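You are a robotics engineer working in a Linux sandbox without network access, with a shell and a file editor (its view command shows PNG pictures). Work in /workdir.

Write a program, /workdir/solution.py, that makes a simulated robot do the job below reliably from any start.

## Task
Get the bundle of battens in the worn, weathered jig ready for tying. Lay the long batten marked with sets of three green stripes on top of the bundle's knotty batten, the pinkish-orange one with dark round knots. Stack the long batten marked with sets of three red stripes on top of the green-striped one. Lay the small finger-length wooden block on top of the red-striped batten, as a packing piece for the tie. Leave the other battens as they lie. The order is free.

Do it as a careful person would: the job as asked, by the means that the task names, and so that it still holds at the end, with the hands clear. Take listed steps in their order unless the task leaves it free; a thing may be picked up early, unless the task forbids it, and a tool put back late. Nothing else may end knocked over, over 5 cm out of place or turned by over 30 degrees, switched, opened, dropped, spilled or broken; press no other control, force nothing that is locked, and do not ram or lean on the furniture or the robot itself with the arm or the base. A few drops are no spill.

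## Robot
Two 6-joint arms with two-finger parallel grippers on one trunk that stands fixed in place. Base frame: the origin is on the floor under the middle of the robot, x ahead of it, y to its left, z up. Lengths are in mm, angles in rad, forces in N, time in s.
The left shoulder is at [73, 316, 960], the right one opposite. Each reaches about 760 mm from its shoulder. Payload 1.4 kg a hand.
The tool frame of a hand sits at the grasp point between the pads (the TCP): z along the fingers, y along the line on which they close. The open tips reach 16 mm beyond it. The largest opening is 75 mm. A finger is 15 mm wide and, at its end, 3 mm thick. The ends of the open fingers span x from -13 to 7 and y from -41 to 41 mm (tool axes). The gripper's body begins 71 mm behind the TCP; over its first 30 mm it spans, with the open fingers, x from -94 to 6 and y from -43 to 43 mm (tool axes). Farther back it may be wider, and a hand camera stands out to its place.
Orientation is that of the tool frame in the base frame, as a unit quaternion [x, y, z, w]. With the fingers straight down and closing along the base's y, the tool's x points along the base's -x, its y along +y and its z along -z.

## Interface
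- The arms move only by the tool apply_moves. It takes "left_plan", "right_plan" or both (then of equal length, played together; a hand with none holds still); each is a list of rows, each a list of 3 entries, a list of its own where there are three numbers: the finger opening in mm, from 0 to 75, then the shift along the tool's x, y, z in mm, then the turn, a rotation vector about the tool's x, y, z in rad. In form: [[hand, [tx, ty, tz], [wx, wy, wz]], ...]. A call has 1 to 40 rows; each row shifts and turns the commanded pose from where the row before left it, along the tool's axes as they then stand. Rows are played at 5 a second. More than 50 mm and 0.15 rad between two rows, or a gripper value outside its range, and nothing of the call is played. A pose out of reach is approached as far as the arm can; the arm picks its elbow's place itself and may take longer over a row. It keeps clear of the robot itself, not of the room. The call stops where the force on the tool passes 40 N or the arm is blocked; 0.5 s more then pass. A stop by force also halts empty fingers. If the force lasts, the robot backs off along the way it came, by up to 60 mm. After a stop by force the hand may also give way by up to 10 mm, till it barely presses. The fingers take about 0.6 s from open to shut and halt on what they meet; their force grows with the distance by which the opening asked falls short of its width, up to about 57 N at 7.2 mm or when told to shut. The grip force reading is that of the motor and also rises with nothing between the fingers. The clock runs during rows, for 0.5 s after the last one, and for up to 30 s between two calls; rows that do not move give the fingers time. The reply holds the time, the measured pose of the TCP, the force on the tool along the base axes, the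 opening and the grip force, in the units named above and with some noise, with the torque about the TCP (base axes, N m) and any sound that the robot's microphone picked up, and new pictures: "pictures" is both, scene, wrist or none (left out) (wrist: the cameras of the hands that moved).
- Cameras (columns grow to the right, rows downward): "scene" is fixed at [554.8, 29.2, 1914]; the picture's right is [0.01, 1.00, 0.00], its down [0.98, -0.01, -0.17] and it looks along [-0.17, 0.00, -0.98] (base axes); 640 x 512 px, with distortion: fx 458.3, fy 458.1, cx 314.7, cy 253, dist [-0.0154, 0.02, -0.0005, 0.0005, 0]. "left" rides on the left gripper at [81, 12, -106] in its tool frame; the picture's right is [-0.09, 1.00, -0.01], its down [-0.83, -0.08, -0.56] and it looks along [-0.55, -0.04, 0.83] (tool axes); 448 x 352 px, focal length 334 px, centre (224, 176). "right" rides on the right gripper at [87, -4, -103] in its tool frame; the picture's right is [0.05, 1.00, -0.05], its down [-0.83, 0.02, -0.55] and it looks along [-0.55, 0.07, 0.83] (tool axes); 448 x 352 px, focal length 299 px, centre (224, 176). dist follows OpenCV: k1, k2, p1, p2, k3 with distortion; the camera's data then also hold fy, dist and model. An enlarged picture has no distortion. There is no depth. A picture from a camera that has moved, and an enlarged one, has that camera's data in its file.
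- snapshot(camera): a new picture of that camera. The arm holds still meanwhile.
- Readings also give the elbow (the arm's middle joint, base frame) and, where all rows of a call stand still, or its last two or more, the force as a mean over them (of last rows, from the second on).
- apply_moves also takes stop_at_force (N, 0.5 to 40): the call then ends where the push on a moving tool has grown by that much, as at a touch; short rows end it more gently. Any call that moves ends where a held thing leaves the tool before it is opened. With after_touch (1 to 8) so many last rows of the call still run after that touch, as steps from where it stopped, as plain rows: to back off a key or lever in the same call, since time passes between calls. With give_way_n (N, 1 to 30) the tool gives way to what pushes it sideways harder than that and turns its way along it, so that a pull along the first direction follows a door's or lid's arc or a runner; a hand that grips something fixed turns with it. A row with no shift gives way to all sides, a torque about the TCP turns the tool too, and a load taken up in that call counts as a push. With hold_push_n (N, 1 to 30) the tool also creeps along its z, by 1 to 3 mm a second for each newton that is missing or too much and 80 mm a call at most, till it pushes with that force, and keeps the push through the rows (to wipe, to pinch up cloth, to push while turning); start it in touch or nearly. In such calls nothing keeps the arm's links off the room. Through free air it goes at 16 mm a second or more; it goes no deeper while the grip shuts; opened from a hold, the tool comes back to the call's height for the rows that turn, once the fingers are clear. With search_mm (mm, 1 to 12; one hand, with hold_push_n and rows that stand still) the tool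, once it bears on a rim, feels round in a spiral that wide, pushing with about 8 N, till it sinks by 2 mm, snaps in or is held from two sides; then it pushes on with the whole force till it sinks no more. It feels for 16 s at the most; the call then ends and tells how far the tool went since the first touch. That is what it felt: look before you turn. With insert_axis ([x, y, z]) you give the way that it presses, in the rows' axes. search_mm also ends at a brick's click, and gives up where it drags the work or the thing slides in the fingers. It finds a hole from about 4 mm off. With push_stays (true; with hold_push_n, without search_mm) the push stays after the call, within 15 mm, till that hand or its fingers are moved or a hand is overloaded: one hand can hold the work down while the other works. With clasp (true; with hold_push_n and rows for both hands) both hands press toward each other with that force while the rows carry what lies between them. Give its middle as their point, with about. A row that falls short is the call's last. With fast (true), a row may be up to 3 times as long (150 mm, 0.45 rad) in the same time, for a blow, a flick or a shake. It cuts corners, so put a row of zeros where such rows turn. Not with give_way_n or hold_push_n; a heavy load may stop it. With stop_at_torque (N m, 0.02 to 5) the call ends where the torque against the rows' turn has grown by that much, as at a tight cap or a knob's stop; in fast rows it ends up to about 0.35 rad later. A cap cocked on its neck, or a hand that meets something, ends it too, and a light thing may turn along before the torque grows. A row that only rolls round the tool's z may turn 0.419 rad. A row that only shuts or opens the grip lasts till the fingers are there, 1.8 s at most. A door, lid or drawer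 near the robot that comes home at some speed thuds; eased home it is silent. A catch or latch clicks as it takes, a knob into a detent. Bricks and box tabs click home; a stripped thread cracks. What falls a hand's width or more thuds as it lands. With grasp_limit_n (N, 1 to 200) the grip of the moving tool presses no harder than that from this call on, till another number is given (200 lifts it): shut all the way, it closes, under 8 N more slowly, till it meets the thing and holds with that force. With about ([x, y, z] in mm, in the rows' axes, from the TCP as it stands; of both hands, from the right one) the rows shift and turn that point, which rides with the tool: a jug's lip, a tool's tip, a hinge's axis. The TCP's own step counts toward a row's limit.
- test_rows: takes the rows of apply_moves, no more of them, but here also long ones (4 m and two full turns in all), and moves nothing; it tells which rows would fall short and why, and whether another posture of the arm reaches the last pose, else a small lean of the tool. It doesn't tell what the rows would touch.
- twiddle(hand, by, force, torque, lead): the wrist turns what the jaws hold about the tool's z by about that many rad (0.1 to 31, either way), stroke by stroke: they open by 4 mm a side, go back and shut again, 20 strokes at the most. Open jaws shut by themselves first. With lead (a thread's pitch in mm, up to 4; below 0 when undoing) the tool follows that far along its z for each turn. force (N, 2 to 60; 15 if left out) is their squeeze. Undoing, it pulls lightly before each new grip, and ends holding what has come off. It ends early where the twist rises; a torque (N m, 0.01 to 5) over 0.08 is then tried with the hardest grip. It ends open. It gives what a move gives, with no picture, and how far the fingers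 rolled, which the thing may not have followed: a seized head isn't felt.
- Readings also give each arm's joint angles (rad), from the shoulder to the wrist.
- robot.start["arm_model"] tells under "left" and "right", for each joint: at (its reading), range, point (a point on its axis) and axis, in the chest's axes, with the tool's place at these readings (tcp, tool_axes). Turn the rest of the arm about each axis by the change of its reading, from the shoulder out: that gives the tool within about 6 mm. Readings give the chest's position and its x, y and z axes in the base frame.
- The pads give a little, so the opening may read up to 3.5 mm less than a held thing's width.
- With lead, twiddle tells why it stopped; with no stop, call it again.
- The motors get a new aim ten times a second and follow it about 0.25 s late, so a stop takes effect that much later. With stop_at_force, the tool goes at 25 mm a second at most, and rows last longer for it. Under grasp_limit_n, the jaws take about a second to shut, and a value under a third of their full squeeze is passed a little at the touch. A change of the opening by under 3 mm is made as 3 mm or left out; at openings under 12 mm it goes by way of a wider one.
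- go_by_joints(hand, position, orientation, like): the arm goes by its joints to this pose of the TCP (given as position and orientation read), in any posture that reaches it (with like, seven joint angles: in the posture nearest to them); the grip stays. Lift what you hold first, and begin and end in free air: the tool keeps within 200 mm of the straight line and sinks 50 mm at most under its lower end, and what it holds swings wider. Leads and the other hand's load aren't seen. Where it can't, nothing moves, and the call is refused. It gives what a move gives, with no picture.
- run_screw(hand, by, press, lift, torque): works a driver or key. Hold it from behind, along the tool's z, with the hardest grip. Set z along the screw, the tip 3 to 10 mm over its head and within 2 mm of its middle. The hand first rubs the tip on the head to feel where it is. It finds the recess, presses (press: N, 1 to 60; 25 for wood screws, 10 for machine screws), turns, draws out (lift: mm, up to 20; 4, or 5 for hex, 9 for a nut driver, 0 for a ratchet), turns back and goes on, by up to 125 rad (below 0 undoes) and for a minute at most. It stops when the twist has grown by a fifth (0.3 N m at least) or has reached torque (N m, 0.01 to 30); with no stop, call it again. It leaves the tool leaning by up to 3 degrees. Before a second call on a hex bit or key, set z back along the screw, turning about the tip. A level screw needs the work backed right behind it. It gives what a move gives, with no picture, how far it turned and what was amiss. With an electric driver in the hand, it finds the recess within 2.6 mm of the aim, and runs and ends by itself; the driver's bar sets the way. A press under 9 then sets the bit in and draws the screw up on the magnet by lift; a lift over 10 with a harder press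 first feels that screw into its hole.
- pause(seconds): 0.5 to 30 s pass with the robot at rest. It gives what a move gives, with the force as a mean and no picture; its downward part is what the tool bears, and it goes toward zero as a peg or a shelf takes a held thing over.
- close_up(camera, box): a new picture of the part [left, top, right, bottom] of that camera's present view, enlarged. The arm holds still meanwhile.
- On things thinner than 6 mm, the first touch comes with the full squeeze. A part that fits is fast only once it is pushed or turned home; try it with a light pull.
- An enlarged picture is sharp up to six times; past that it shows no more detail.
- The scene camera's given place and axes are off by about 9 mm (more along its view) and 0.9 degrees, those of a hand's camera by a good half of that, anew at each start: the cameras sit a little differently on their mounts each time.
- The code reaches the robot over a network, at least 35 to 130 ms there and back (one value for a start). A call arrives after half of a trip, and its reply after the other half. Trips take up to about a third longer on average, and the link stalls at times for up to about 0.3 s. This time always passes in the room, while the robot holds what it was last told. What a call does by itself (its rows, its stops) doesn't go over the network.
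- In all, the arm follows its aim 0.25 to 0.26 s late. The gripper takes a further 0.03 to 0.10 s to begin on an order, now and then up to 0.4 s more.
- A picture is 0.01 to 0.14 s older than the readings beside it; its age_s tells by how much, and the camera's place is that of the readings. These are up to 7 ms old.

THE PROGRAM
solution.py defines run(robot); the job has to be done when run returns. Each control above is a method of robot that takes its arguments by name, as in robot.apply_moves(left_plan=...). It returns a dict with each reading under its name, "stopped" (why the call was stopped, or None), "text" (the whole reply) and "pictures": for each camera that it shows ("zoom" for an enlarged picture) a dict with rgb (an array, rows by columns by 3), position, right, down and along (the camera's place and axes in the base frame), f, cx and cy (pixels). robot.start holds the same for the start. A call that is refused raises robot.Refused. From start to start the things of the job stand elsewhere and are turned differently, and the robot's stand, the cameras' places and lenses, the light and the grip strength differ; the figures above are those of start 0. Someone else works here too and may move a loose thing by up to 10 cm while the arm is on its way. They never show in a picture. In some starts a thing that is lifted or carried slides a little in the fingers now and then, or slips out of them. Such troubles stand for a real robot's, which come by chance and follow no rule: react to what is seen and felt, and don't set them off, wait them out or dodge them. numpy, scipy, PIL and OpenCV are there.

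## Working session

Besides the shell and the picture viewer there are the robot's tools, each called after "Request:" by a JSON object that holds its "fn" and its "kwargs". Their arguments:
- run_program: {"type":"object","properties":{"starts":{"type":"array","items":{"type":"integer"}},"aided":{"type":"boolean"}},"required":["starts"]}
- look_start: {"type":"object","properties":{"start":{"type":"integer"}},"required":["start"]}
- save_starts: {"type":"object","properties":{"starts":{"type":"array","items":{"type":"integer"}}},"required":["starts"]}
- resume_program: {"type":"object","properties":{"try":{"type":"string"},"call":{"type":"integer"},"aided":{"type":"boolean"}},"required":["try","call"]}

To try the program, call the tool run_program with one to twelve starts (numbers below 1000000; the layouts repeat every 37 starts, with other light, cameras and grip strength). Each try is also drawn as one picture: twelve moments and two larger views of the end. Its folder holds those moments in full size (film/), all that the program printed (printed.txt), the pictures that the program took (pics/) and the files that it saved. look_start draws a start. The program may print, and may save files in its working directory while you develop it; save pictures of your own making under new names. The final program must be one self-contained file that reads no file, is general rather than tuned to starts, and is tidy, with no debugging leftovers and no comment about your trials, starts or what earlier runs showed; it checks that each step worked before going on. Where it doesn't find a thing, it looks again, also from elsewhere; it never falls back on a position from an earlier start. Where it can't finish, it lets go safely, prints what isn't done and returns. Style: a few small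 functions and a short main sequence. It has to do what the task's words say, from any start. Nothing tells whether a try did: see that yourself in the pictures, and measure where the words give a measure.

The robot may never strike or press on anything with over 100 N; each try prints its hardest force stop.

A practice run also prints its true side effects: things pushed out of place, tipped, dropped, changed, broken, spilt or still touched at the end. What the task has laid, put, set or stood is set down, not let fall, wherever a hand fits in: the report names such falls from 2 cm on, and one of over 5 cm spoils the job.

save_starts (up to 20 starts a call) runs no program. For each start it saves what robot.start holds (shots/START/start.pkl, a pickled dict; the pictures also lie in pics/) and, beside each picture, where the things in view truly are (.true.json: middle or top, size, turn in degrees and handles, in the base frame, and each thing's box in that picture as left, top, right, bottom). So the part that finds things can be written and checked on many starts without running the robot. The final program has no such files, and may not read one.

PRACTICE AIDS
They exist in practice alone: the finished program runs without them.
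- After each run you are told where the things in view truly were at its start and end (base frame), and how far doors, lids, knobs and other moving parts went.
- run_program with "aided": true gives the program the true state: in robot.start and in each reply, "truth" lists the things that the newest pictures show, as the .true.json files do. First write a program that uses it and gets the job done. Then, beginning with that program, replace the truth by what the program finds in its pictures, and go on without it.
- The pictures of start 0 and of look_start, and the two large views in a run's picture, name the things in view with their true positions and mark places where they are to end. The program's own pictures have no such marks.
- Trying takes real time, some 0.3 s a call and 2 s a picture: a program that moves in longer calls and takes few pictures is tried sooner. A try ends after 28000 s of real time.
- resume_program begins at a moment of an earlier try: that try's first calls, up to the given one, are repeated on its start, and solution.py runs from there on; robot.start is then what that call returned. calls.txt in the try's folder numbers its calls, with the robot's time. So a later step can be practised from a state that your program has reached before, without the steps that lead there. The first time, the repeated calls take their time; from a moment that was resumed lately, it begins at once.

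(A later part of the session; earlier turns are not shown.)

```bash
cd /workdir && wc -l src/*.py && cat src/a_head.py src/b_arm.py
```

```text
   56 src/a_head.py
  204 src/b_arm.py
   93 src/c_see.py
  207 src/d_batten.py
   34 src/f_main.py
   24 src/z_dev.py
  618 total
"""Stack the green- and the red-striped batten on the knotty one, and lay the block on top.

Each hand measures with its own camera what it is about to touch, so the errors of its readings cancel.
A line is a pair of points on the middle of a batten's top, one as each hand (left, right) measures it.
"""
import contextlib
import itertools

import cv2
import numpy as np
from scipy import ndimage, optimize
from scipy.spatial.transform import Rotation

AHEAD, LEFT, UP = np.eye(3)
WIDTH, THICK, BLOCK_LENGTH = 32.0, 22.0, 84.0  # battens and block have the same section
STRIPE_PITCH, SET_SPACING, SET_TO_END = 15.6, 525.0, 145.0  # stripe to stripe, set to set, on to the bundle's end
BATTEN_WEIGHT = 5.0
GRIP_DEPTH = 15.0  # fingertips below the top of what they hold
PITCH = -15.0  # of the hands at work, camera down
TIP, WRIST = np.array([[0.0, 0.0, 16.0], [-44.0, 0.0, -200.0]])  # in the tool frame
AXES = "right", "down", "along"
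STIFFNESS = np.array([80, 80, np.inf, 80, 10, 10, 10]) * 1e3  # of the joints, N mm / rad
TRIM_LIMIT = np.array([10, 10, 15, 0.025, 0.025, 0.025])
TRAVEL_HEIGHT = 995.0  # about the highest that the fingertips get while pointing down
ATTEMPTS = 6


class Failed(Exception):
    """A step did not work."""


def unit(vector):
    return vector / np.linalg.norm(vector)


def turned(vector, degrees):
    return Rotation.from_euler("z", degrees, degrees=True).apply(vector)


def nudged(pose, change):
    """A pose (point, rotation) after a shift and a turn, given as six numbers."""
    return pose[0] + change[:3], Rotation.from_rotvec(change[3:]) * pose[1]


def axes_of(line):
    """Level directions of a line: along it to the robot's right, and across it away from the robot."""
    along = unit((line[1] - line[0]) * [1, 1, 0])
    return along, np.cross(UP, along)


def tool_frame(heading, lean=0.0, pitch=0.0):
    """Fingers down with the camera toward heading, then leant sideways and pitched (camera up), in degrees."""
    upright = Rotation.from_matrix(np.c_[heading, np.cross(heading, UP), -UP])
    return upright * Rotation.from_euler("XY", [lean, pitch], degrees=True)


# ---------------------------------------------------------------- arms

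class Hand:
    """One arm. Its poses are those of the fingertips: (point, rotation)."""

    def __init__(self, robot, side):
        self.robot, self.side = robot, side
        self.outward = LEFT if side == "left" else -LEFT
        self.model = {key: np.array(value) for key, value in robot.start["arm_model"][side].items()}
        self.offsets = np.zeros(7)  # true joint angles beyond the readings
        self.lens = np.zeros(3)  # true place of the camera beyond the given one, tool axes
        self.opening = 75.0
        self.read(robot.start)
        self.resync()

    def read(self, reply):
        tcp = np.array(reply[f"{self.side}_position"])
        turn = Rotation.from_quat(reply[f"{self.side}_orientation"])
        self.reading, self.gap = (tcp, turn), reply[f"{self.side}_opening"]
        self.jacobian = self.forward(np.array(reply[f"{self.side}_joint angles"]))[2]
        tcp, self.turn = nudged(self.reading, self.jacobian @ self.offsets)
        self.tip = tcp + self.turn.apply(TIP)

    def resync(self):
        """Go on from where the arm is read to be."""
        self.commanded, self.goal = self.reading, (self.tip, self.turn)
        self.relax()

    def relax(self):
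        self.load = 0.0  # weight that the commands allow for
        self.trim = np.zeros(6)  # shift and turn that cancel the tracking error

    def holds(self):
        return self.opening == 0 and self.gap > THICK / 2

    def forward(self, joints):
        """TCP, orientation and Jacobian at these joint angles."""
        turn, shift, axes, points = np.eye(3), np.array(self.robot.start["chest position"]), [], []
        for axis, point, angle in zip(self.model["axis"], self.model["point"], joints - self.model["at"]):
            axes.append(turn @ axis)
            points.append(turn @ point + shift)
            turn = turn @ cv2.Rodrigues(axis * angle)[0]
            shift = points[-1] - turn @ point
        tcp = turn @ self.model["tcp"] + shift
        return tcp, Rotation.from_matrix(turn @ self.model["tool_axes"].T), np.c_[np.cross(axes, tcp - points), axes].T

    def command_for(self, point, turn):
        """The TCP pose to command so that the sagging arm comes to this pose; None if out of reach."""
        point, turn = nudged((point, turn), self.trim)
        tcp = point - turn.apply(TIP)
        margin = np.array([0.05, 0.05, 0, 0.25, 0.02, 0.05, 0.04])
        low, high = self.model["range"].T + self.offsets
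        joints = np.array([0, 0.6, 0, 1.5, 1, 1.57, 0])
        for _ in range(25):
            got, got_turn, jacobian = self.forward(joints)
            error = np.r_[tcp - got, 200 * (turn * got_turn.inv()).as_rotvec()]
            if np.linalg.norm(error) < 0.5:
                return self.forward(joints - self.offsets + jacobian[2] * self.load / STIFFNESS)[:2]
            jacobian[3:] *= 200
            step = jacobian.T @ np.linalg.solve(jacobian @ jacobian.T + 30 * np.eye(6), error)
            joints += step / max(1, 2 * np.abs(step).max())
            joints = np.clip(joints, low + margin, high - margin)
        return None

    def rows_to(self, command, count):
        """Rows that take the wrist straight to a TCP pose, which becomes the commanded one."""
        (start, start_turn), (end, end_turn) = self.commanded, command
        self.commanded = command
        spin = (start_turn.inv() * end_turn).as_rotvec() / count
        turns = start_turn * Rotation.from_rotvec(np.outer(range(count + 1), spin))
        wrists = np.linspace(start + start_turn.apply(WRIST), end + end_turn.apply(WRIST), count + 1)
        steps = turns[:-1].inv().apply(np.diff(wrists - turns.apply(WRIST), axis=0))
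        return [[self.opening, step.tolist(), spin.tolist()] for step in steps]

    def shoot(self):
        """A new picture of this hand's camera, with the readings that go with it."""
        picture = self.robot.snapshot(camera=self.side)["pictures"][self.side]
        return dict(picture, reading=self.reading, jacobian=self.jacobian)

    def view(self, shot=None):
        """That picture or a new one, with the camera's place corrected."""
        shot = shot or self.shoot()
        tcp, turn = nudged(shot["reading"], shot["jacobian"] @ self.offsets)
        fix = turn * shot["reading"][1].inv()
        position = tcp + fix.apply(shot["position"] - shot["reading"][0]) + turn.apply(self.lens)
        return dict(shot, position=position, **{axis: fix.apply(shot[axis]) for axis in AXES})


def move(goals, opening=None, speed=40.0):
    """Move hands together in straight lines to their goals {hand: pose}, at speed mm a row."""
    commands = {hand: hand.command_for(*pose) for hand, pose in goals.items()}
    if None in commands.values():
        raise Failed("a place is out of reach")
    count = max(np.linalg.norm(tcp - hand.commanded[0]) + 280 * (turn * hand.commanded[1].inv()).magnitude()
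                for hand, (tcp, turn) in commands.items()) // speed + 1
    plans = {}
    for hand, command in commands.items():
        hand.goal, hand.opening = goals[hand], hand.opening if opening is None else float(opening)
        rest = [[hand.opening, [0, 0, 0], [0, 0, 0]]]
        plans[f"{hand.side}_plan"] = hand.rows_to(command, min(int(count), 39)) + rest
    reply = hand.robot.apply_moves(**plans)
    print(*[l for l in reply["text"].splitlines() if not l.startswith(("time_s", "left_", "right_", "chest")) and "joints allow" not in l], end="")  # DBG
    for hand in goals:
        hand.read(reply)
    missed = max(np.linalg.norm(hand.tip - hand.goal[0]) for hand in goals)
    if reply["stopped"] or "short by" in reply["text"] and missed > 20:
        for hand in goals:
            hand.resync()
        raise Failed(f"a move was stopped: {reply['stopped'] or 'it fell short'}")


def shift(hands, offset=0.0, **how):
    """Move hands by an offset from their last goals."""
    move({hand: (hand.goal[0] + offset, hand.goal[1]) for hand in hands}, **how)


def settle(hands, tolerance):
    """Trim the commands until the readings are at the goals; the way that the fingers close counts most."""
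    for _ in range(5):
        errors = np.array([np.r_[h.goal[0] - h.tip, (h.goal[1] * h.turn.inv()).as_rotvec()] for h in hands])
        if np.linalg.norm(hands[0].turn.inv().apply(errors[:, :3]) * [0.3, 1, 0.5], axis=1).max() < tolerance:
            return
        if sum(hand.holds() for hand in hands) == 2:  # hands on one batten can only roll it, together
            errors[:, 3:] = errors[:, 3:].mean(0) * LEFT
        for hand, error in zip(hands, errors):
            hand.trim = np.clip(hand.trim + 0.7 * error, -TRIM_LIMIT, TRIM_LIMIT)
        shift(hands, speed=2)
    if max(np.linalg.norm(hand.goal[0] - hand.tip) for hand in hands) > 10:
        raise Failed("a hand is held up")


def lean_for(hands, points, along, pitch=PITCH):
    """How far the hands have to lean out to get to points on or over a batten, with some reach to spare."""
    for lean in range(0, 60, 2):
        turn = tool_frame(along, lean, pitch)
        spares = 8 * np.cross(UP, along) + 8 * UP, turn.apply(20 * UP)
        if all(hand.command_for(point + spare, turn) for spare in spares for hand, point in zip(hands, points)):
            return lean
    raise Failed("a place is out of reach")


def reach(hands, points, along, lean=None, pitch=PITCH, **how):
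    """Bring the fingertips to points on or over a batten."""
    turn = tool_frame(along, lean_for(hands, points, along, pitch) if lean is None else lean, pitch)
    move({hand: (point, turn) for hand, point in zip(hands, points)}, **how)


def rise(hand):
    """Raise a hand as far as it gets, up to the height at which it travels."""
    for height in np.arange(TRAVEL_HEIGHT, hand.tip[2], -10):
        pose = hand.tip * [1, 1, 0] + height * UP, hand.goal[1]
        if hand.command_for(*pose):
            return move({hand: pose})


def stand_by(hands, ahead=330, aside=350):
    move({hand: (ahead * AHEAD + aside * hand.outward + TRAVEL_HEIGHT * UP, tool_frame(-AHEAD)) for hand in hands})


def park(hands):
    """Take the hands up and aside, out of the scene camera's view of the work."""
    for hand in hands:
        hand.relax()
        rise(hand)
    stand_by(hands)
    stand_by(hands, 170, 520)
    for hand in hands:
        if np.linalg.norm(hand.tip - hand.goal[0]) > 8:
            print('resync', hand.side, hand.tip - hand.goal[0])  # DBG
            hand.resync()


def check_hold(hands):
    if not all(hand.holds() for hand in hands):
        raise Failed("the fingers do not hold it")


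def grip(hands):
    shift(hands, opening=0)
    check_hold(hands)


def set_down(hands):
    """Lower what the hands hold by the last millimetres, until they press lightly, and open them."""
    for hand in hands:
        hand.load = -1.0
    shift(hands, -7 * UP, speed=4)
    shift(hands, opening=min(max(hand.gap for hand in hands) + 14, 75))
    for hand in hands:
        hand.relax()


def let_go(hands):
    """After a mishap: lower whatever is still held until it rests on something, and open the hands."""
    holding = sinking = [hand for hand in hands if hand.holds()]
    with contextlib.suppress(Failed):
        while sinking:
            heights = {hand: hand.tip[2] for hand in sinking}
            shift(sinking, -20 * UP, speed=5)
            sinking = [hand for hand in sinking if hand.tip[2] < heights[hand] - 8]
    if holding:
        shift(holding, opening=60)
```

```bash
cd /workdir && cat src/c_see.py
```

```text
# ---------------------------------------------------------------- pictures

def project(view, points):
    """Pixels (column, row) of points in the base frame."""
    offset = points - view["position"]
    depth = np.maximum(offset @ view["along"], 1.0)
    plane = np.stack([offset @ view["right"], offset @ view["down"]], -1) / depth[..., None]
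    radius2 = np.minimum((plane ** 2).sum(-1, keepdims=True), 2.0)
    k1, k2 = view.get("dist", (0, 0))[:2]
    return view["f"] * plane * (1 + k1 * radius2 + k2 * radius2 ** 2) + [view["cx"], view["cy"]]


def top_view(view, origin, along, us, vs):
    """Log colours of the level plane through origin: columns at us along, rows at vs across."""
    points = origin + us[None, :, None] * along + vs[:, None, None] * np.cross(UP, along)
    colours = np.log(view["rgb"].astype(np.float32) + 8)
    return cv2.remap(colours, project(view, points).astype(np.float32), None, cv2.INTER_LINEAR)


def paint(colours, colour):
    """How far each pixel tends to green or to red."""
    return (colours[..., 1] - colours[..., 0]) * (1 if colour == "green" else -1)


def find_stripes(view, colour, near, along, span):
    """Where a set of three stripes shows on the level of near, within span of it; None if none does."""
    u, v = np.meshgrid(np.arange(-30, 31, 2), np.arange(-8, 9, 2)) / np.array(STRIPE_PITCH)
    pattern = np.float32(sum(np.exp(-((u - k) / 0.25) ** 2 - (v / 0.75) ** 4) for k in (-1, 0, 1)))
    pattern -= pattern.mean()
    best, spot = 0.78, None
    for scale in 1.08 ** np.arange(-6, 8):
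        steps = np.arange(-span - 30, span + 31, 2 * scale)
        plane = paint(top_view(view, near, along, steps, steps), colour)
        likeness = cv2.matchTemplate(plane, pattern, cv2.TM_CCOEFF_NORMED)
        strength = cv2.matchTemplate(plane, pattern / (pattern ** 2).sum(), cv2.TM_CCORR)
        _, score, _, (column, row) = cv2.minMaxLoc(likeness * (strength > 0.15))
        if score > best:
            best, spot = score, near + steps[column + 15] * along + steps[row + 4] * np.cross(UP, along)
    return spot


def range_stripes(view, colour, spot, along):
    """The true middle of the set that shows at spot: its distance follows from the stripes' spacing."""
    us = np.arange(-34, 34.1, 0.25)
    for _ in range(3):
        profile = paint(top_view(view, spot, along, us, np.arange(-8, 9.0)), colour).mean(0)
        above = np.maximum(profile - np.percentile(profile, [10, 95]).mean(), 0)
        labels, count = ndimage.label(above)
        stripes = np.argsort(ndimage.sum(above, labels, range(1, count + 1)))[-3:] + 1
        middles = np.sort([np.average(us, weights=above * (labels == k)) for k in stripes])
        if len(middles) < 3 or not 0.7 < (middles[2] - middles[1]) / (middles[1] - middles[0]) < 1.4:
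            return None
        ray = spot + (middles[0] + middles[2]) / 2 * along - view["position"]
        spot = view["position"] + ray * 2 * STRIPE_PITCH / (middles[2] - middles[0])
    return spot


def find_edges(view, near, along, span):
    """Middle and direction of the batten whose two top edges run past near, within span to the side."""
    vs = np.arange(-span - WIDTH / 2, span + WIDTH / 2 + 0.1, 0.5)
    apart, fits = int(2 * WIDTH) - 2, []
    for angle in np.arange(-9, 9.1, 0.5):
        direction = turned(along, angle)
        profile = top_view(view, near, direction, np.arange(-110, 25, 2.0), vs).mean(1)
        edge = np.sqrt(np.linalg.norm(ndimage.gaussian_filter1d(profile, 1, axis=0, order=1), axis=1))
        pair = ndimage.gaussian_filter1d(edge[apart:] + edge[:-apart], 1.5)
        fits.append((pair.max(), near + vs[pair.argmax() + apart // 2] * np.cross(UP, direction), direction))
    return max(fits, key=lambda fit: fit[0])[1:]


def find_knot(view, near, along):
    """The clearest dark round knot on bright wood, on the level of near and within a bundle's width of it."""
    us, vs = np.arange(-330, 100, 2.0), np.arange(-90, 91, 2.0)
    plane = cv2.GaussianBlur(top_view(view, near, along, us, vs), (0, 0), 1)
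    plain = ndimage.median_filter(plane, (1, 31, 1))
    dark = (plain - plane).mean(-1)
    u, v = np.meshgrid(np.arange(-30, 31, 2), np.arange(-12, 13, 2))
    likeness = cv2.matchTemplate(dark, np.float32(np.exp(-(u / 10) ** 2 - (v / 6) ** 2)), cv2.TM_CCOEFF_NORMED)
    red = plain[..., 0]
    likeness *= ((dark > 0.12) & (red > np.percentile(red, 90) - 0.3))[6:-6, 15:-15]
    _, score, _, (column, row) = cv2.minMaxLoc(likeness)
    return near + us[column + 15] * along + vs[row + 6] * np.cross(UP, along) if score > 0.87 else None


def find_fingertip(backdrop, guess):
    """Pixel of the end of the dark finger that rises into the bright backdrop near the guess."""
    column, row = np.meshgrid(np.arange(-40, 41), np.arange(-40, 41)) / np.array(4.0)
    finger = cv2.GaussianBlur(np.float32((row < 0) | (np.abs(column) > 2 + 0.5 * row)), (0, 0), 3)
    patch = cv2.resize(cv2.getRectSubPix(backdrop, (81, 81), tuple(guess)), None, fx=4, fy=4)
    corner = cv2.minMaxLoc(cv2.matchTemplate(np.log(patch + 8), finger, cv2.TM_CCOEFF_NORMED))[3]
    return guess + (np.array(corner) + 40.5) / 4 - 40.5
```

```bash
cd /workdir && cat src/d_batten.py src/f_main.py src/z_dev.py build.sh sub.py lg.sh t2.py t_lean.py
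```

```text
def scene_view(robot, near, span):
    """The scene camera's enlarged picture of the surroundings of a point."""
    scene = robot.start["pictures"]["scene"]
    corners = project(scene, near + span * np.array([[1, 1, 0], [1, -1, 0], [-1, 1, 0], [-1, -1, 0]]))
    size = np.array(scene["rgb"].shape[1::-1])
    low = np.clip(corners.min(0), 0, size - 120)
    box = np.r_[low, np.clip(corners.max(0), low + 120, size)]
    return robot.close_up(camera="scene", box=box.astype(int).tolist())["pictures"]["zoom"]


def search_views(hand, near, span):
    """Pictures of an area: the scene camera's, then the hand's from one place after another."""
    yield scene_view(hand.robot, near, span)
    for (ahead, pitch), aside in itertools.product(((380, -5), (520, -20)), (0, -0.6, 0.6)):
        pose = np.array([ahead, near[1] + aside * span, TRAVEL_HEIGHT]), tool_frame(-AHEAD, 0, pitch)
        if hand.command_for(*pose):
            move({hand: pose})
            yield hand.view()


def first_found(finds, what):
    """The first of the finds that is not None."""
    for found in finds:
        if found is not None:
            return found
    raise Failed(f"{what} is not to be seen")


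# ---------------------------------------------------------------- battens

def hover(hands, points, along, height, pitch=PITCH):
    """Hold open hands over points of a batten, set back so that their cameras see them."""
    offset = height * (UP + np.tan(np.radians(30 - pitch)) * along)
    reach(hands, [point + offset for point in points], along, pitch=pitch, opening=75)


def search_batten(hands, colour, level):
    """A rough line through the two sets of stripes that are nearest to the hands."""
    park(hands)
    line, near = [], np.array([500.0, 400.0, level])
    for hand in hands:
        views = search_views(hand, near, SET_SPACING / 2)
        line.append(first_found((find_stripes(view, colour, near, -LEFT, SET_SPACING / 2) for view in views),
                                f"the {colour}-striped batten"))
        near = line[0] - SET_SPACING * LEFT
    stand_by(hands)
    return np.array(line)


def sight_stripes(hand, colour, near, along):
    """The batten's top at the stripes, its direction and the picture; from here, or else from elsewhere."""
    for aside in (None, 0, 50, -50):
        if aside is not None:
            hover([hand], [near + 40 * along + aside * np.cross(UP, along)], along, 100)
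        shot = hand.shoot()
        view = hand.view(shot)
        spot = find_stripes(view, colour, near, along, 130)
        spot = None if spot is None else range_stripes(view, colour, spot, along)
        if spot is not None:
            return *find_edges(view, spot, along, 3), shot
    raise Failed(f"the {hand.side} hand does not see the {colour} stripes")


def measure_batten(hands, colour, line, heights):
    """The line through a batten's stripes, looked at from these heights in turn."""
    for height in heights:
        along, _ = axes_of(line)
        hover(hands, line, along, height)
        line = np.array([sight_stripes(hand, colour, point, along)[0] for hand, point in zip(hands, line)])
    return line


def calibrate_cameras(hands, line):
    """Correct each camera's place by its own fingertips, which show dark against the bundle."""
    along, across = axes_of(line)
    backdrops = []
    for aside in (-75, -50, 20, 45):
        hover(hands, line + aside * across - 50 * along, along, 50)
        views = [hand.view() for hand in hands]
        backdrops.append([view["rgb"][..., 0] for view in views])
    for hand, view, backdrop in zip(hands, views, np.max(backdrops, 0).astype(np.float32)):
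        tips = hand.tip + hand.turn.apply([[5, -39.5, 0], [5, 39.5, 0]])
        seen = [find_fingertip(backdrop, guess) for guess in project(view, tips)]
        fit = optimize.least_squares(lambda offset: np.ravel(project(view, tips - offset) - seen), np.zeros(3))
        print('cal', hand.side, hand.turn.inv().apply(fit.x), fit.fun)  # DBG
        if np.abs(fit.fun).max() < 4:
            hand.lens += hand.turn.inv().apply(fit.x)


def outer_stripes(view, pixels):
    """Where the outer stripes of a level set lie, if they show at these two pixels."""
    rays = np.c_[(pixels - [view["cx"], view["cy"]]) / view["f"], [1, 1]] @ [view[axis] for axis in AXES]
    rays /= -rays[:, 2:]
    return view["position"] + rays * 2 * STRIPE_PITCH / np.linalg.norm(rays[1] - rays[0])


def calibrate_wrists(hands, line):
    """Find the wrists' offsets with which all views of the green batten agree on where it lies."""
    along, _ = axes_of(line)
    sightings = {hand: [] for hand in hands}
    for pitch, height in itertools.product((-PITCH, PITCH), (100, 45)):
        hover(hands, line, along, height, pitch)
        for hand, point in zip(hands, line):
            spot, direction, shot = sight_stripes(hand, "green", point, along)
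            sightings[hand].append((shot, project(hand.view(shot), spot + np.outer([-1, 1], STRIPE_PITCH * direction))))

    def misfit(offsets):
        hands[0].offsets[4:], hands[1].offsets[4:] = np.split(offsets, 2)
        ends = np.array([[outer_stripes(hand.view(shot), pixels) for shot, pixels in sightings[hand]] for hand in hands])
        middles = ends.mean((1, 2))
        skews = np.diff(ends, axis=2) @ axes_of(middles)[1]
        return np.r_[np.ravel(ends.mean(2) - middles[:, None]), 2 * skews.ravel(), 20 * offsets]

    offsets = optimize.least_squares(misfit, np.zeros(6), loss="soft_l1").x
    print('twist', np.degrees(offsets), np.abs(misfit(offsets)).max().round(1), misfit(offsets).std().round(1))  # DBG
    if misfit(offsets).std() > 3:
        misfit(np.zeros(6))
        raise Failed("the views of the green-striped batten do not agree")


def knot_search(hand, point, along):
    """What the hand finds of knots from one place over the bundle after another."""
    for back, aside in itertools.product((-60, 40, 200), (-45, 0, 45)):
        hover([hand], [point + back * along + aside * np.cross(UP, along)], along, 80)
        yield find_knot(hand.view(), point + back * along - THICK * UP, along)


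def find_knotty(hands, green):
    """The line of the knotty batten beside the green one's."""
    along, across = axes_of(green)
    knots = np.array([first_found(knot_search(hand, point, along), "a knot") for hand, point in zip(hands, green)])
    print('knots', (knots - green) @ np.c_[along, across])  # DBG
    line = green + np.outer((knots - green) @ across, across) - THICK * UP
    for span in (14, 5):
        hover(hands, line, along, 42)
        line = np.array([find_edges(hand.view(), point, along, span)[0] for hand, point in zip(hands, line)])
        print('knotty', line.ravel())  # DBG
    return line


def take_batten(hands, line):
    """Slide the fingers down on both sides of a batten, no wider open than it needs, and grip."""
    along, _ = axes_of(line)
    middles = line - THICK / 2 * UP
    lean = lean_for(hands, middles, along)
    pointing = tool_frame(along, lean, PITCH).apply(UP)
    sine, cosine = np.sin(np.radians(lean)), np.cos(np.radians(lean))
    reach(hands, middles - (THICK + WIDTH / 2 * sine) * pointing, along, lean, speed=15,
          opening=WIDTH * cosine + THICK * sine + 12)
    settle(hands, 1.5)
    reach(hands, middles + (GRIP_DEPTH - THICK / 2 + max(lean - 18, 0) / 2) * pointing, along, lean, speed=8)
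    settle(hands, 2.0)
    grip(hands)


def carry_batten(hands, target):
    """Lift the held batten, carry it over the target line and set it down there."""
    along, _ = axes_of(target)
    start = np.array([hand.tip for hand in hands])
    rest = target + (THICK - GRIP_DEPTH) * UP
    lengthwise = (rest - start) @ along
    rest -= np.outer(lengthwise - lengthwise.mean(), along)
    lift = max((rest - start)[:, 2].mean(), 0) + 18
    for hand, load in zip(hands, (BATTEN_WEIGHT, 0.0)):  # the left hand holds the middle
        hand.relax()
        hand.load = load
    for points, speed, tolerance in ((start + lift * UP, 10, 4), (rest + 18 * UP, 12, 2), (rest + 7 * UP, 4, 0.9)):
        reach(hands, points, along, speed=speed)
        settle(hands, tolerance)
        check_hold(hands)
    print('twist lean', np.degrees((hands[0].turn.inv() * hands[1].turn).as_rotvec()))  # DBG
    set_down(hands)
    shift(hands, -35 * hands[0].turn.apply(UP), speed=10)


def survey(hands):
    """Calibrate the hands and give the line of the knotty batten."""
    green = measure_batten(hands, "green", search_batten(hands, "green", TRAVEL_HEIGHT - 100), (95,))
    calibrate_cameras(hands, green)
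    calibrate_wrists(hands, measure_batten(hands, "green", green, (60,)))
    return find_knotty(hands, measure_batten(hands, "green", green, (70, 45)))


def lay_batten(hands, colour, target, level):
    """Find a batten at about this level and lay it on the target line until it is seen to lie there.

    One that the hands must lean far out for does not sit square in them, so it is first laid nearer.
    """
    _, across = axes_of(target)
    line = measure_batten(hands, colour, search_batten(hands, colour, level), (100, 45))
    aim = target.copy()
    for _ in range(ATTEMPTS):
        aside, above = ((line - target - THICK * UP) @ np.c_[across, UP]).T
        print('error', colour, aside, above)  # DBG
        if np.abs(aside).max() < 3 and np.abs(above).max() < 9:
            return line
        if np.abs(aside).max() < 10:
            aim -= np.outer(aside / 2, across)
        far_out = aside.max() > 150 and lean_for(hands, line, axes_of(line)[0]) > 18
        take_batten(hands, line)
        print('gaps', [hand.gap for hand in hands], far_out)  # DBG
        place = target + 135 * across + np.outer(above, UP) if far_out else aim
        carry_batten(hands, place)
        line = measure_batten(hands, colour, place + THICK * UP, (45,))
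    raise Failed(f"the {colour}-striped batten does not lie in its place")


def persist(step, hands, *details):
    """Do a step; after a mishap let go safely and begin it anew."""
    for attempts_left in reversed(range(ATTEMPTS)):
        try:
            return step(hands, *details)
        except (Failed, hands[0].robot.Refused) as mishap:
            print(f"{step.__name__}: {mishap}")
            with contextlib.suppress(Failed):
                let_go(hands)
            if not attempts_left:
                raise Failed(mishap) from None


def run(robot):
    hands = Hand(robot, "left"), Hand(robot, "right")
    knotty = persist(survey, hands)
    level = knotty[:, 2].mean()
    green = persist(lay_batten, hands, "green", knotty, level + THICK)
    red = persist(lay_batten, hands, "red", green, level - THICK)
    park(hands)
    along, across = axes_of(knotty)
    end = knotty[1] + SET_TO_END * along - 104 * UP
    VIEWS.append(dict(end=end, along=along, knotty=knotty, green=green, red=red))
    scene_view(robot, end + 140 * along + 90 * across, 300)
    h = hands[1]
    stand_by([h])
    for u, v, z, p in ((-100, 0, 195, -15), (0, -20, 180, 10), (0, 130, 180, 10), (200, 130, 180, 10), (400, 40, 180, 20), (200, 0, 180, 10), (130, 33, 70, -15), (80, 33, 40, -20), (80, -30, 40, -20), (80, 100, 40, -20), (130, 33, 70, -15)):
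        pt = end + u * along + v * across + z * UP
        pose = next(((pt, tool_frame(along, l, p)) for l in range(0, 50, 5) if h.command_for(pt + 8 * across, tool_frame(along, l, p)) and h.command_for(pt, tool_frame(along, l, p))), None)
        if pose: move({h: pose})
        h.view()
    park(hands)


# ---- development harness
import pickle, traceback
np.set_printoptions(precision=1, suppress=True, linewidth=200)
_run = run; _move = move; _view = Hand.view; VIEWS = []; _scene = scene_view
_shoot = Hand.shoot
def _v(self):
    v = _shoot(self); VIEWS.append(dict(self.view(v), side=self.side, tip=self.tip, turn=self.turn.as_quat(), gap=self.gap)); print('view', len(VIEWS) - 1, self.side); return v
Hand.shoot = _v
def scene_view(*a):
    v = _scene(*a); VIEWS.append(dict(v, side='scene')); print('view', len(VIEWS) - 1, 'scene'); return v
def move(goals, **k):
    import sys
    f = sys._getframe(1); names = []
    while f and f.f_code.co_name != 'run': names.append(f.f_code.co_name); f = f.f_back
    try: _move(goals, **k)
    finally:
        print('  mv', '<'.join(names[:3]), *[f"| {h.side[0]} {goals[h][0].round()} e{h.tip - goals[h][0]} r{np.degrees((h.turn * goals[h][1].inv()).as_rotvec())} t{h.trim[:3].round()} ln{np.degrees(np.arcsin(goals[h][1].as_matrix()[2, 1])):.0f} g{h.gap}" for h in goals])
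def run(robot):
    import io, contextlib
    out = io.StringIO()
    try:
        with contextlib.redirect_stdout(out): _run(robot)
    except Exception: out.write(traceback.format_exc()); print('EXC', traceback.format_exc()[-100:])
    open('log.txt', 'w').write(out.getvalue()); pickle.dump(VIEWS, open('views.pkl', 'wb'))
#!/bin/bash
cd /workdir
if [ "$1" = final ]; then cat src/[a-y]_*.py | grep -v '# DBG' > solution.py; else cat src/*.py > solution.py; fi
python -c "import solution" && wc -l solution.py
def sub(f,a,b):
    f='/workdir/src/'+f; s=open(f).read(); assert s.count(a)==1,(f,a,s.count(a)); open(f,'w').write(s.replace(a,b))
def setdef(f,name,text):
    "replace top-level def name by text (may hold several defs, or be empty)"
    import re
    f='/workdir/src/'+f; s=open(f).read(); a=s.index(f'def {name}(');  b=s.index('\n\n\n',a)+3
    open(f,'w').write(s[:a]+(text.strip('\n')+'\n\n\n' if text else '')+s[b:])
#!/bin/bash
# lg.sh RUN [starts]: short log
r=$1; shift
ds="$@"; [ -z "$ds" ] && ds=$(ls -d runs/${r}_start* | sed 's/.*start//' | sort -n)
for s in $ds; do echo "== $s: $(sed 's/  mv .*//' runs/${r}_start$s/log.txt | grep -vE "^(${X:-cal|twist|knot}| |$)" | awk '/^view/{v=$2;next}{printf "%s:%s; ", v, substr($0,1,170)}' | tr -s ' ' | sed 's/error //g; s/ False//g')" | cut -c1-${N:-700}; done
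import pickle,sys,cv2
from mont import mont
ims=[]
for a in sys.argv[1:]:
    r,ks=a.split(':'); V=pickle.load(open(f'runs/{r.replace("_","_start")}/views.pkl','rb'))
    for k in ks.split(','):
        im=V[int(k)]['rgb'][...,::-1].copy(); cv2.putText(im,f'{r}:{k}',(3,14),0,.5,(0,255,255),1); ims.append(im)
mont(ims,'pics/o.png',min(4,len(ims)))
import pickle,types,numpy as np,solution as S
from lay import things
def hands(s):
    r=types.SimpleNamespace(start=pickle.load(open(f'shots/{s}/start.pkl','rb')))
    return S.Hand(r,'left'),S.Hand(r,'right')
def thing(s,n):
    k=[x for x in things(s) if x['name'].startswith(n)][0]; a=np.radians(k['yaw']); u=np.array([np.cos(a),np.sin(a),0])
    return np.array(k['centre'],float),u
def lean(H,pts,u):
    out=[]
    for h,p in zip(H,pts):
        out.append(next((l for l in range(0,60,2) if h.command_for(p+8*np.cross(S.UP,u)+8*S.UP,S.tool_frame(u,l,-15))),99))
    return out
if __name__=='__main__':
  for s in range(37):
    H=hands(s); k,u=thing(s,'knot'); r,ur=thing(s,'red'); v=np.cross(S.UP,u)
    L=lambda p,u:lean(H,[p,p+525*u],u)
    print(s,'red',L(r,ur),'stage',L(k+128*v-22*S.UP,u),'stack',L(k+70*S.UP,u),end=' | ' if s%2==0 else '\n')
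```

```bash
cd /workdir && cat lay.py mont.py | head -60; python lay.py | cut -c1-150; python - <<'E'
import pickle
V=pickle.load(open('runs/012_start5/views.pkl','rb')); print(len(V)); print(V[-13])
E
python t2.py 012_5:-12,-11,-10,-9,-8,-7,-6,-5,-4,-3,-2,-1
```

```text
import json,numpy as np,cv2
def things(s):
    th={}
    for c in ('scene','right','left'):
        for x in json.load(open(f'shots/{s}/pics/000_{c}.true.json'))['things']:
            th[(x['name'],x['size'][0])]=x
    return list(th.values())
if __name__=='__main__':
  W=240;H=300
  im=np.full((H*5,W*8,3),255,np.uint8)
  for s in range(37):
    t=things(s)
    k=[x for x in t if x['name'].startswith('knotty')][0]
    a=np.radians(k['yaw']); u=np.array([np.cos(a),np.sin(a)]); v=np.array([-u[1],u[0]])
    o=np.array(k['centre'][:2])+657*u
    sub=np.full((H,W,3),255,np.uint8)
    for x in sorted(t,key=lambda x:x['name'].startswith('short')):
        b=np.radians(x['yaw']); e=np.array([np.cos(b),np.sin(b)]); n=np.array([-e[1],e[0]])
        P=np.array([np.array(x['centre'][:2])+i*e*x['size'][0]/2+j*n*16 for i,j in((1,1),(1,-1),(-1,-1),(-1,1))])-o
        Q=np.c_[P@v*.5+70,P@u*.5+70]
        col={'gre':(0,160,0),'red':(0,0,255),'sho':(255,0,0)}.get(x['name'][:3],(120,120,120))
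        cv2.polylines(sub,[np.int32(Q*16)],True,col,1,cv2.LINE_AA,4)
        if x['name'][:3]=='sho': bl=((np.array(x['centre'][:2])-o)@u,(np.array(x['centre'][:2])-o)@v,(x['yaw']-k['yaw']+90)%180-90)
        if x['name'][:3]=='red': rd=((np.array(x['centre'][:2])-k['centre'][:2])@u,(np.array(x['centre'][:2])-k['centre'][:2])@v,(x['yaw']-k['yaw']+90)%180-90)
    print(s,'block',np.round(bl),'red',np.round(rd))
    cv2.putText(sub,str(s),(5,290),0,.7,(0,0,0),2); cv2.rectangle(sub,(0,0),(W,H),(0,0,0))
    im[s//8*H:s//8*H+H,s%8*W:s%8*W+W]=sub
  cv2.imwrite('pics/lay.png',im)
import sys,glob,cv2,numpy as np,os
def mont(files,out,cols=4,w=448,h=352):
    ims=[]
    for f in files:
        im=cv2.imread(f) if isinstance(f,str) else f
        im=cv2.resize(im,(w,h),interpolation=cv2.INTER_AREA if im.shape[1]>w else cv2.INTER_CUBIC)
        if isinstance(f,str): cv2.putText(im,f.split('/')[1][-8:]+' '+os.path.basename(f)[:-4],(3,14),0,.5,(0,255,255),1)
        ims.append(im)
    while len(ims)%cols: ims.append(np.zeros_like(ims[0]))
    cv2.imwrite(out,np.vstack([np.hstack(ims[i:i+cols]) for i in range(0,len(ims),cols)]))
if __name__=='__main__':
    mont(sys.argv[1:],'pics/o.png',int(os.environ.get('C',4)),int(os.environ.get('W',448)),int(int(os.environ.get('W',448))*352/448))
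0 block [ 30. 162. -57.] red [ -7. 128.   1.]
1 block [213. 138. -61.] red [ -5. 128.   1.]
2 block [40. 99. 10.] red [ -7. 129.   1.]
3 block [259.  92.  -8.] red [-22. 137.  -1.]
4 block [211.  94.  65.] red [ -5. 128.   0.]
5 block [-25.  78. -65.] red [ -6. 128.   1.]
6 block [-21.  33.  -5.] red [ -6. 128.   1.]
7 block [273.  44.  48.] red [ -5. 128.   0.]
8 block [ 61.  45. -82.] red [ -6. 129.   1.]
9 block [133. -20. -13.] red [ -4. 128.   0.]
10 block [303.  11. -46.] red [ -6. 129.   1.]
11 block [144. -24.  62.] red [ 27. 217.  -1.]
12 block [ 80.  61. -89.] red [ -5. 128.   1.]
13 block [177.  -1.  -2.] red [-113.  156.   -1.]
14 block [-39.  50. -37.] red [-47. 149.   3.]
15 block [299.  15.  59.] red [ 37. 173.   0.]
16 block [ 37.  94. -19.] red [-23. 179.  -1.]
17 block [ 92. 101.   4.] red [ -6. 129.   1.]
18 block [-81. -35. -39.] red [-44. 158.   1.]
19 block [110.  28.  81.] red [ -6. 128.   1.]
20 block [180.  20. -23.] red [ -5. 128.   1.]
21 block [ 94.  59. -37.] red [-45. 177.   4.]
22 block [-45. -34.   8.] red [ 73. 143.   1.]
23 block [223. 233. -77.] red [ -6. 129.   0.]
24 block [383.  21.  37.] red [ -6. 128.   1.]
25 block [257.   8. -55.] red [ -6. 129.   0.]
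26 block [ 55. 228. -86.] red [ -6. 128.   1.]
27 block [265.  86.  77.] red [-29. 118.   0.]
28 block [ 52. 172.  85.] red [ 62. 201.  -1.]
29 block [ 17. 105. -36.] red [ -6. 129.   1.]
30 block [114.   6. -64.] red [ -4. 129.   0.]
31 block [-57.  77.  36.] red [-88. 173.   3.]
32 block [145.  72.  25.] red [ -7. 128.   1.]
33 block [154.  38.  30.] red [ -7. 169.   2.]
34 block [ 39. -13. -78.] red [ 21. 161.   2.]
35 block [-75.  -6. -41.] red [-40. 199.  -4.]
36 block [ 35. -20. -43.] red [ -6. 129.   1.]
57
{'end': array([ 413.90316141, -276.48602194,  775.30485247]), 'along': array([-0.03200566, -0.99948769,  0.        ]), 'knotty': array([[ 435.89420659,  410.2605328 ,  879.28536452],
       [ 418.54398256, -131.56030725,  879.30485247]]), 'green': array([[ 434.87716305,  409.63382222,  901.25166119],
       [ 415.62495705, -131.33077249,  902.35164089]]), 'red': array([[ 434.30962386,  406.70878515,  922.81134171],
       [ 414.98187025, -134.115552  ,  923.68692007]])}
```

View /workdir/pics/o.png

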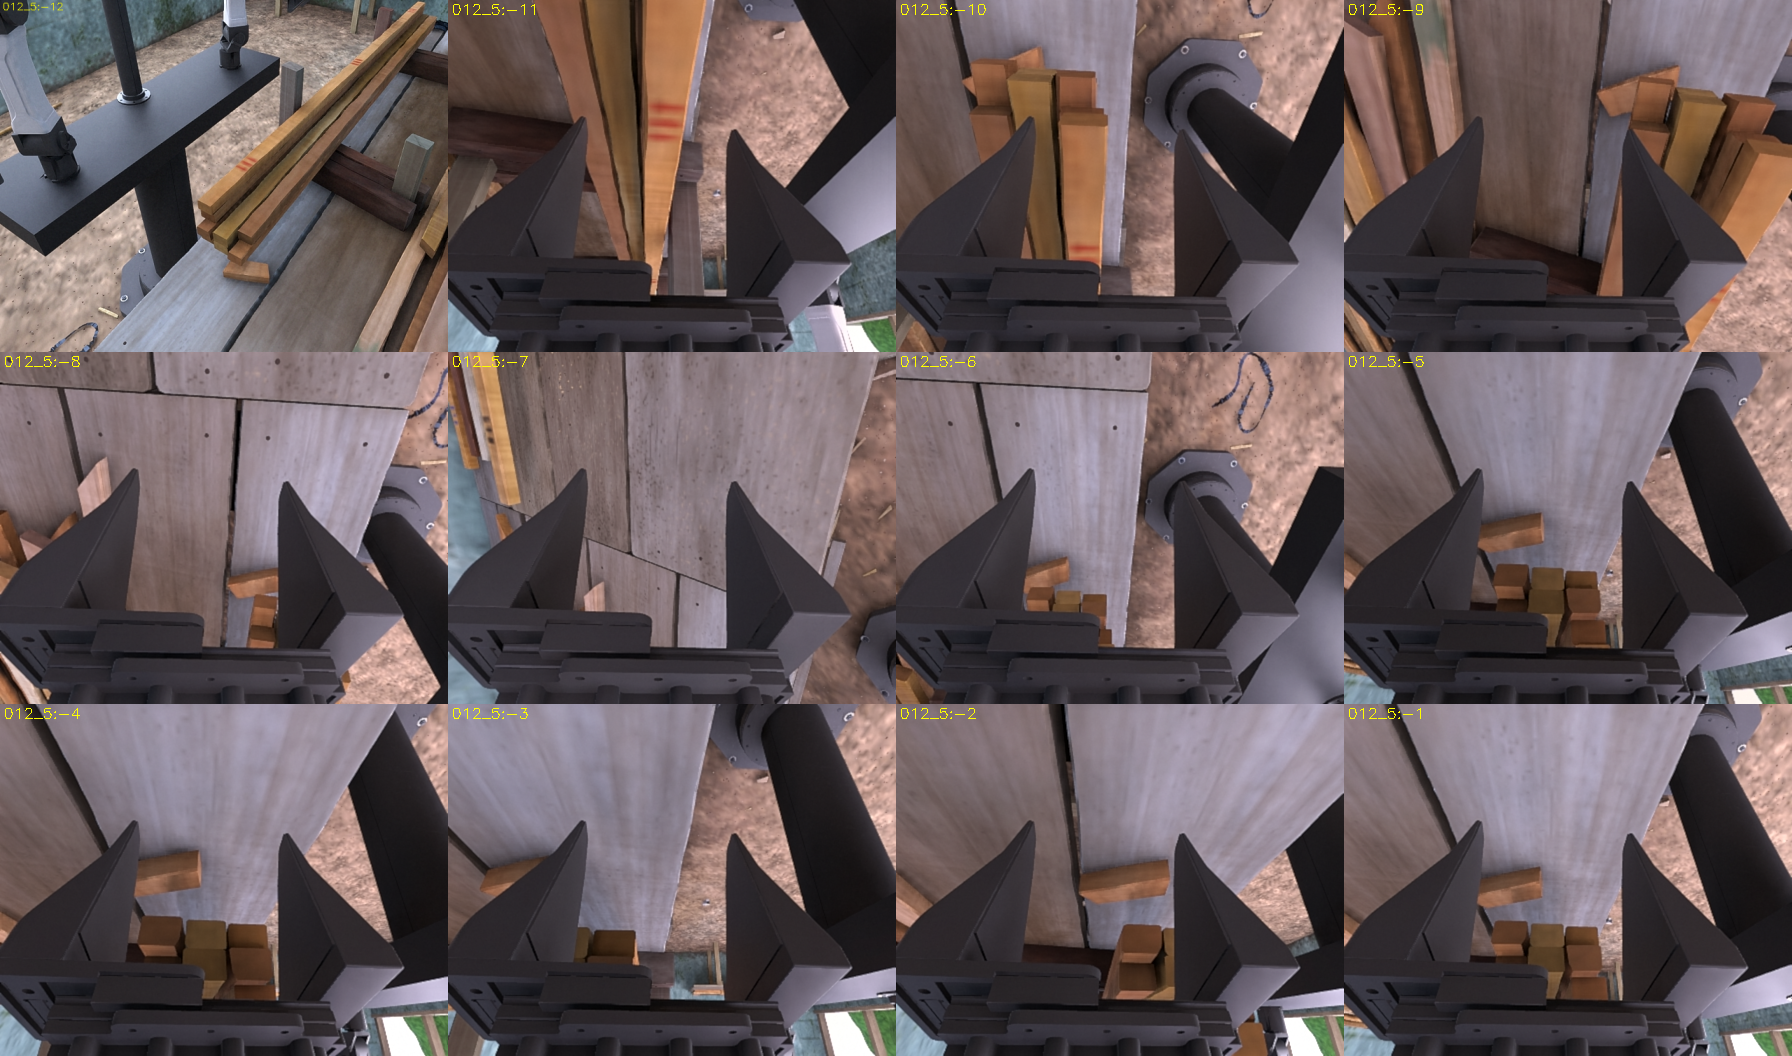

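```bash
cd /workdir && python t2.py 012_6:-12,-10,-9,-5 012_14:-12,-10,-9,-5 012_18:-12,-10,-3,-5 012_31:-12,-10,-9,-5
```

```text
(no output)
```

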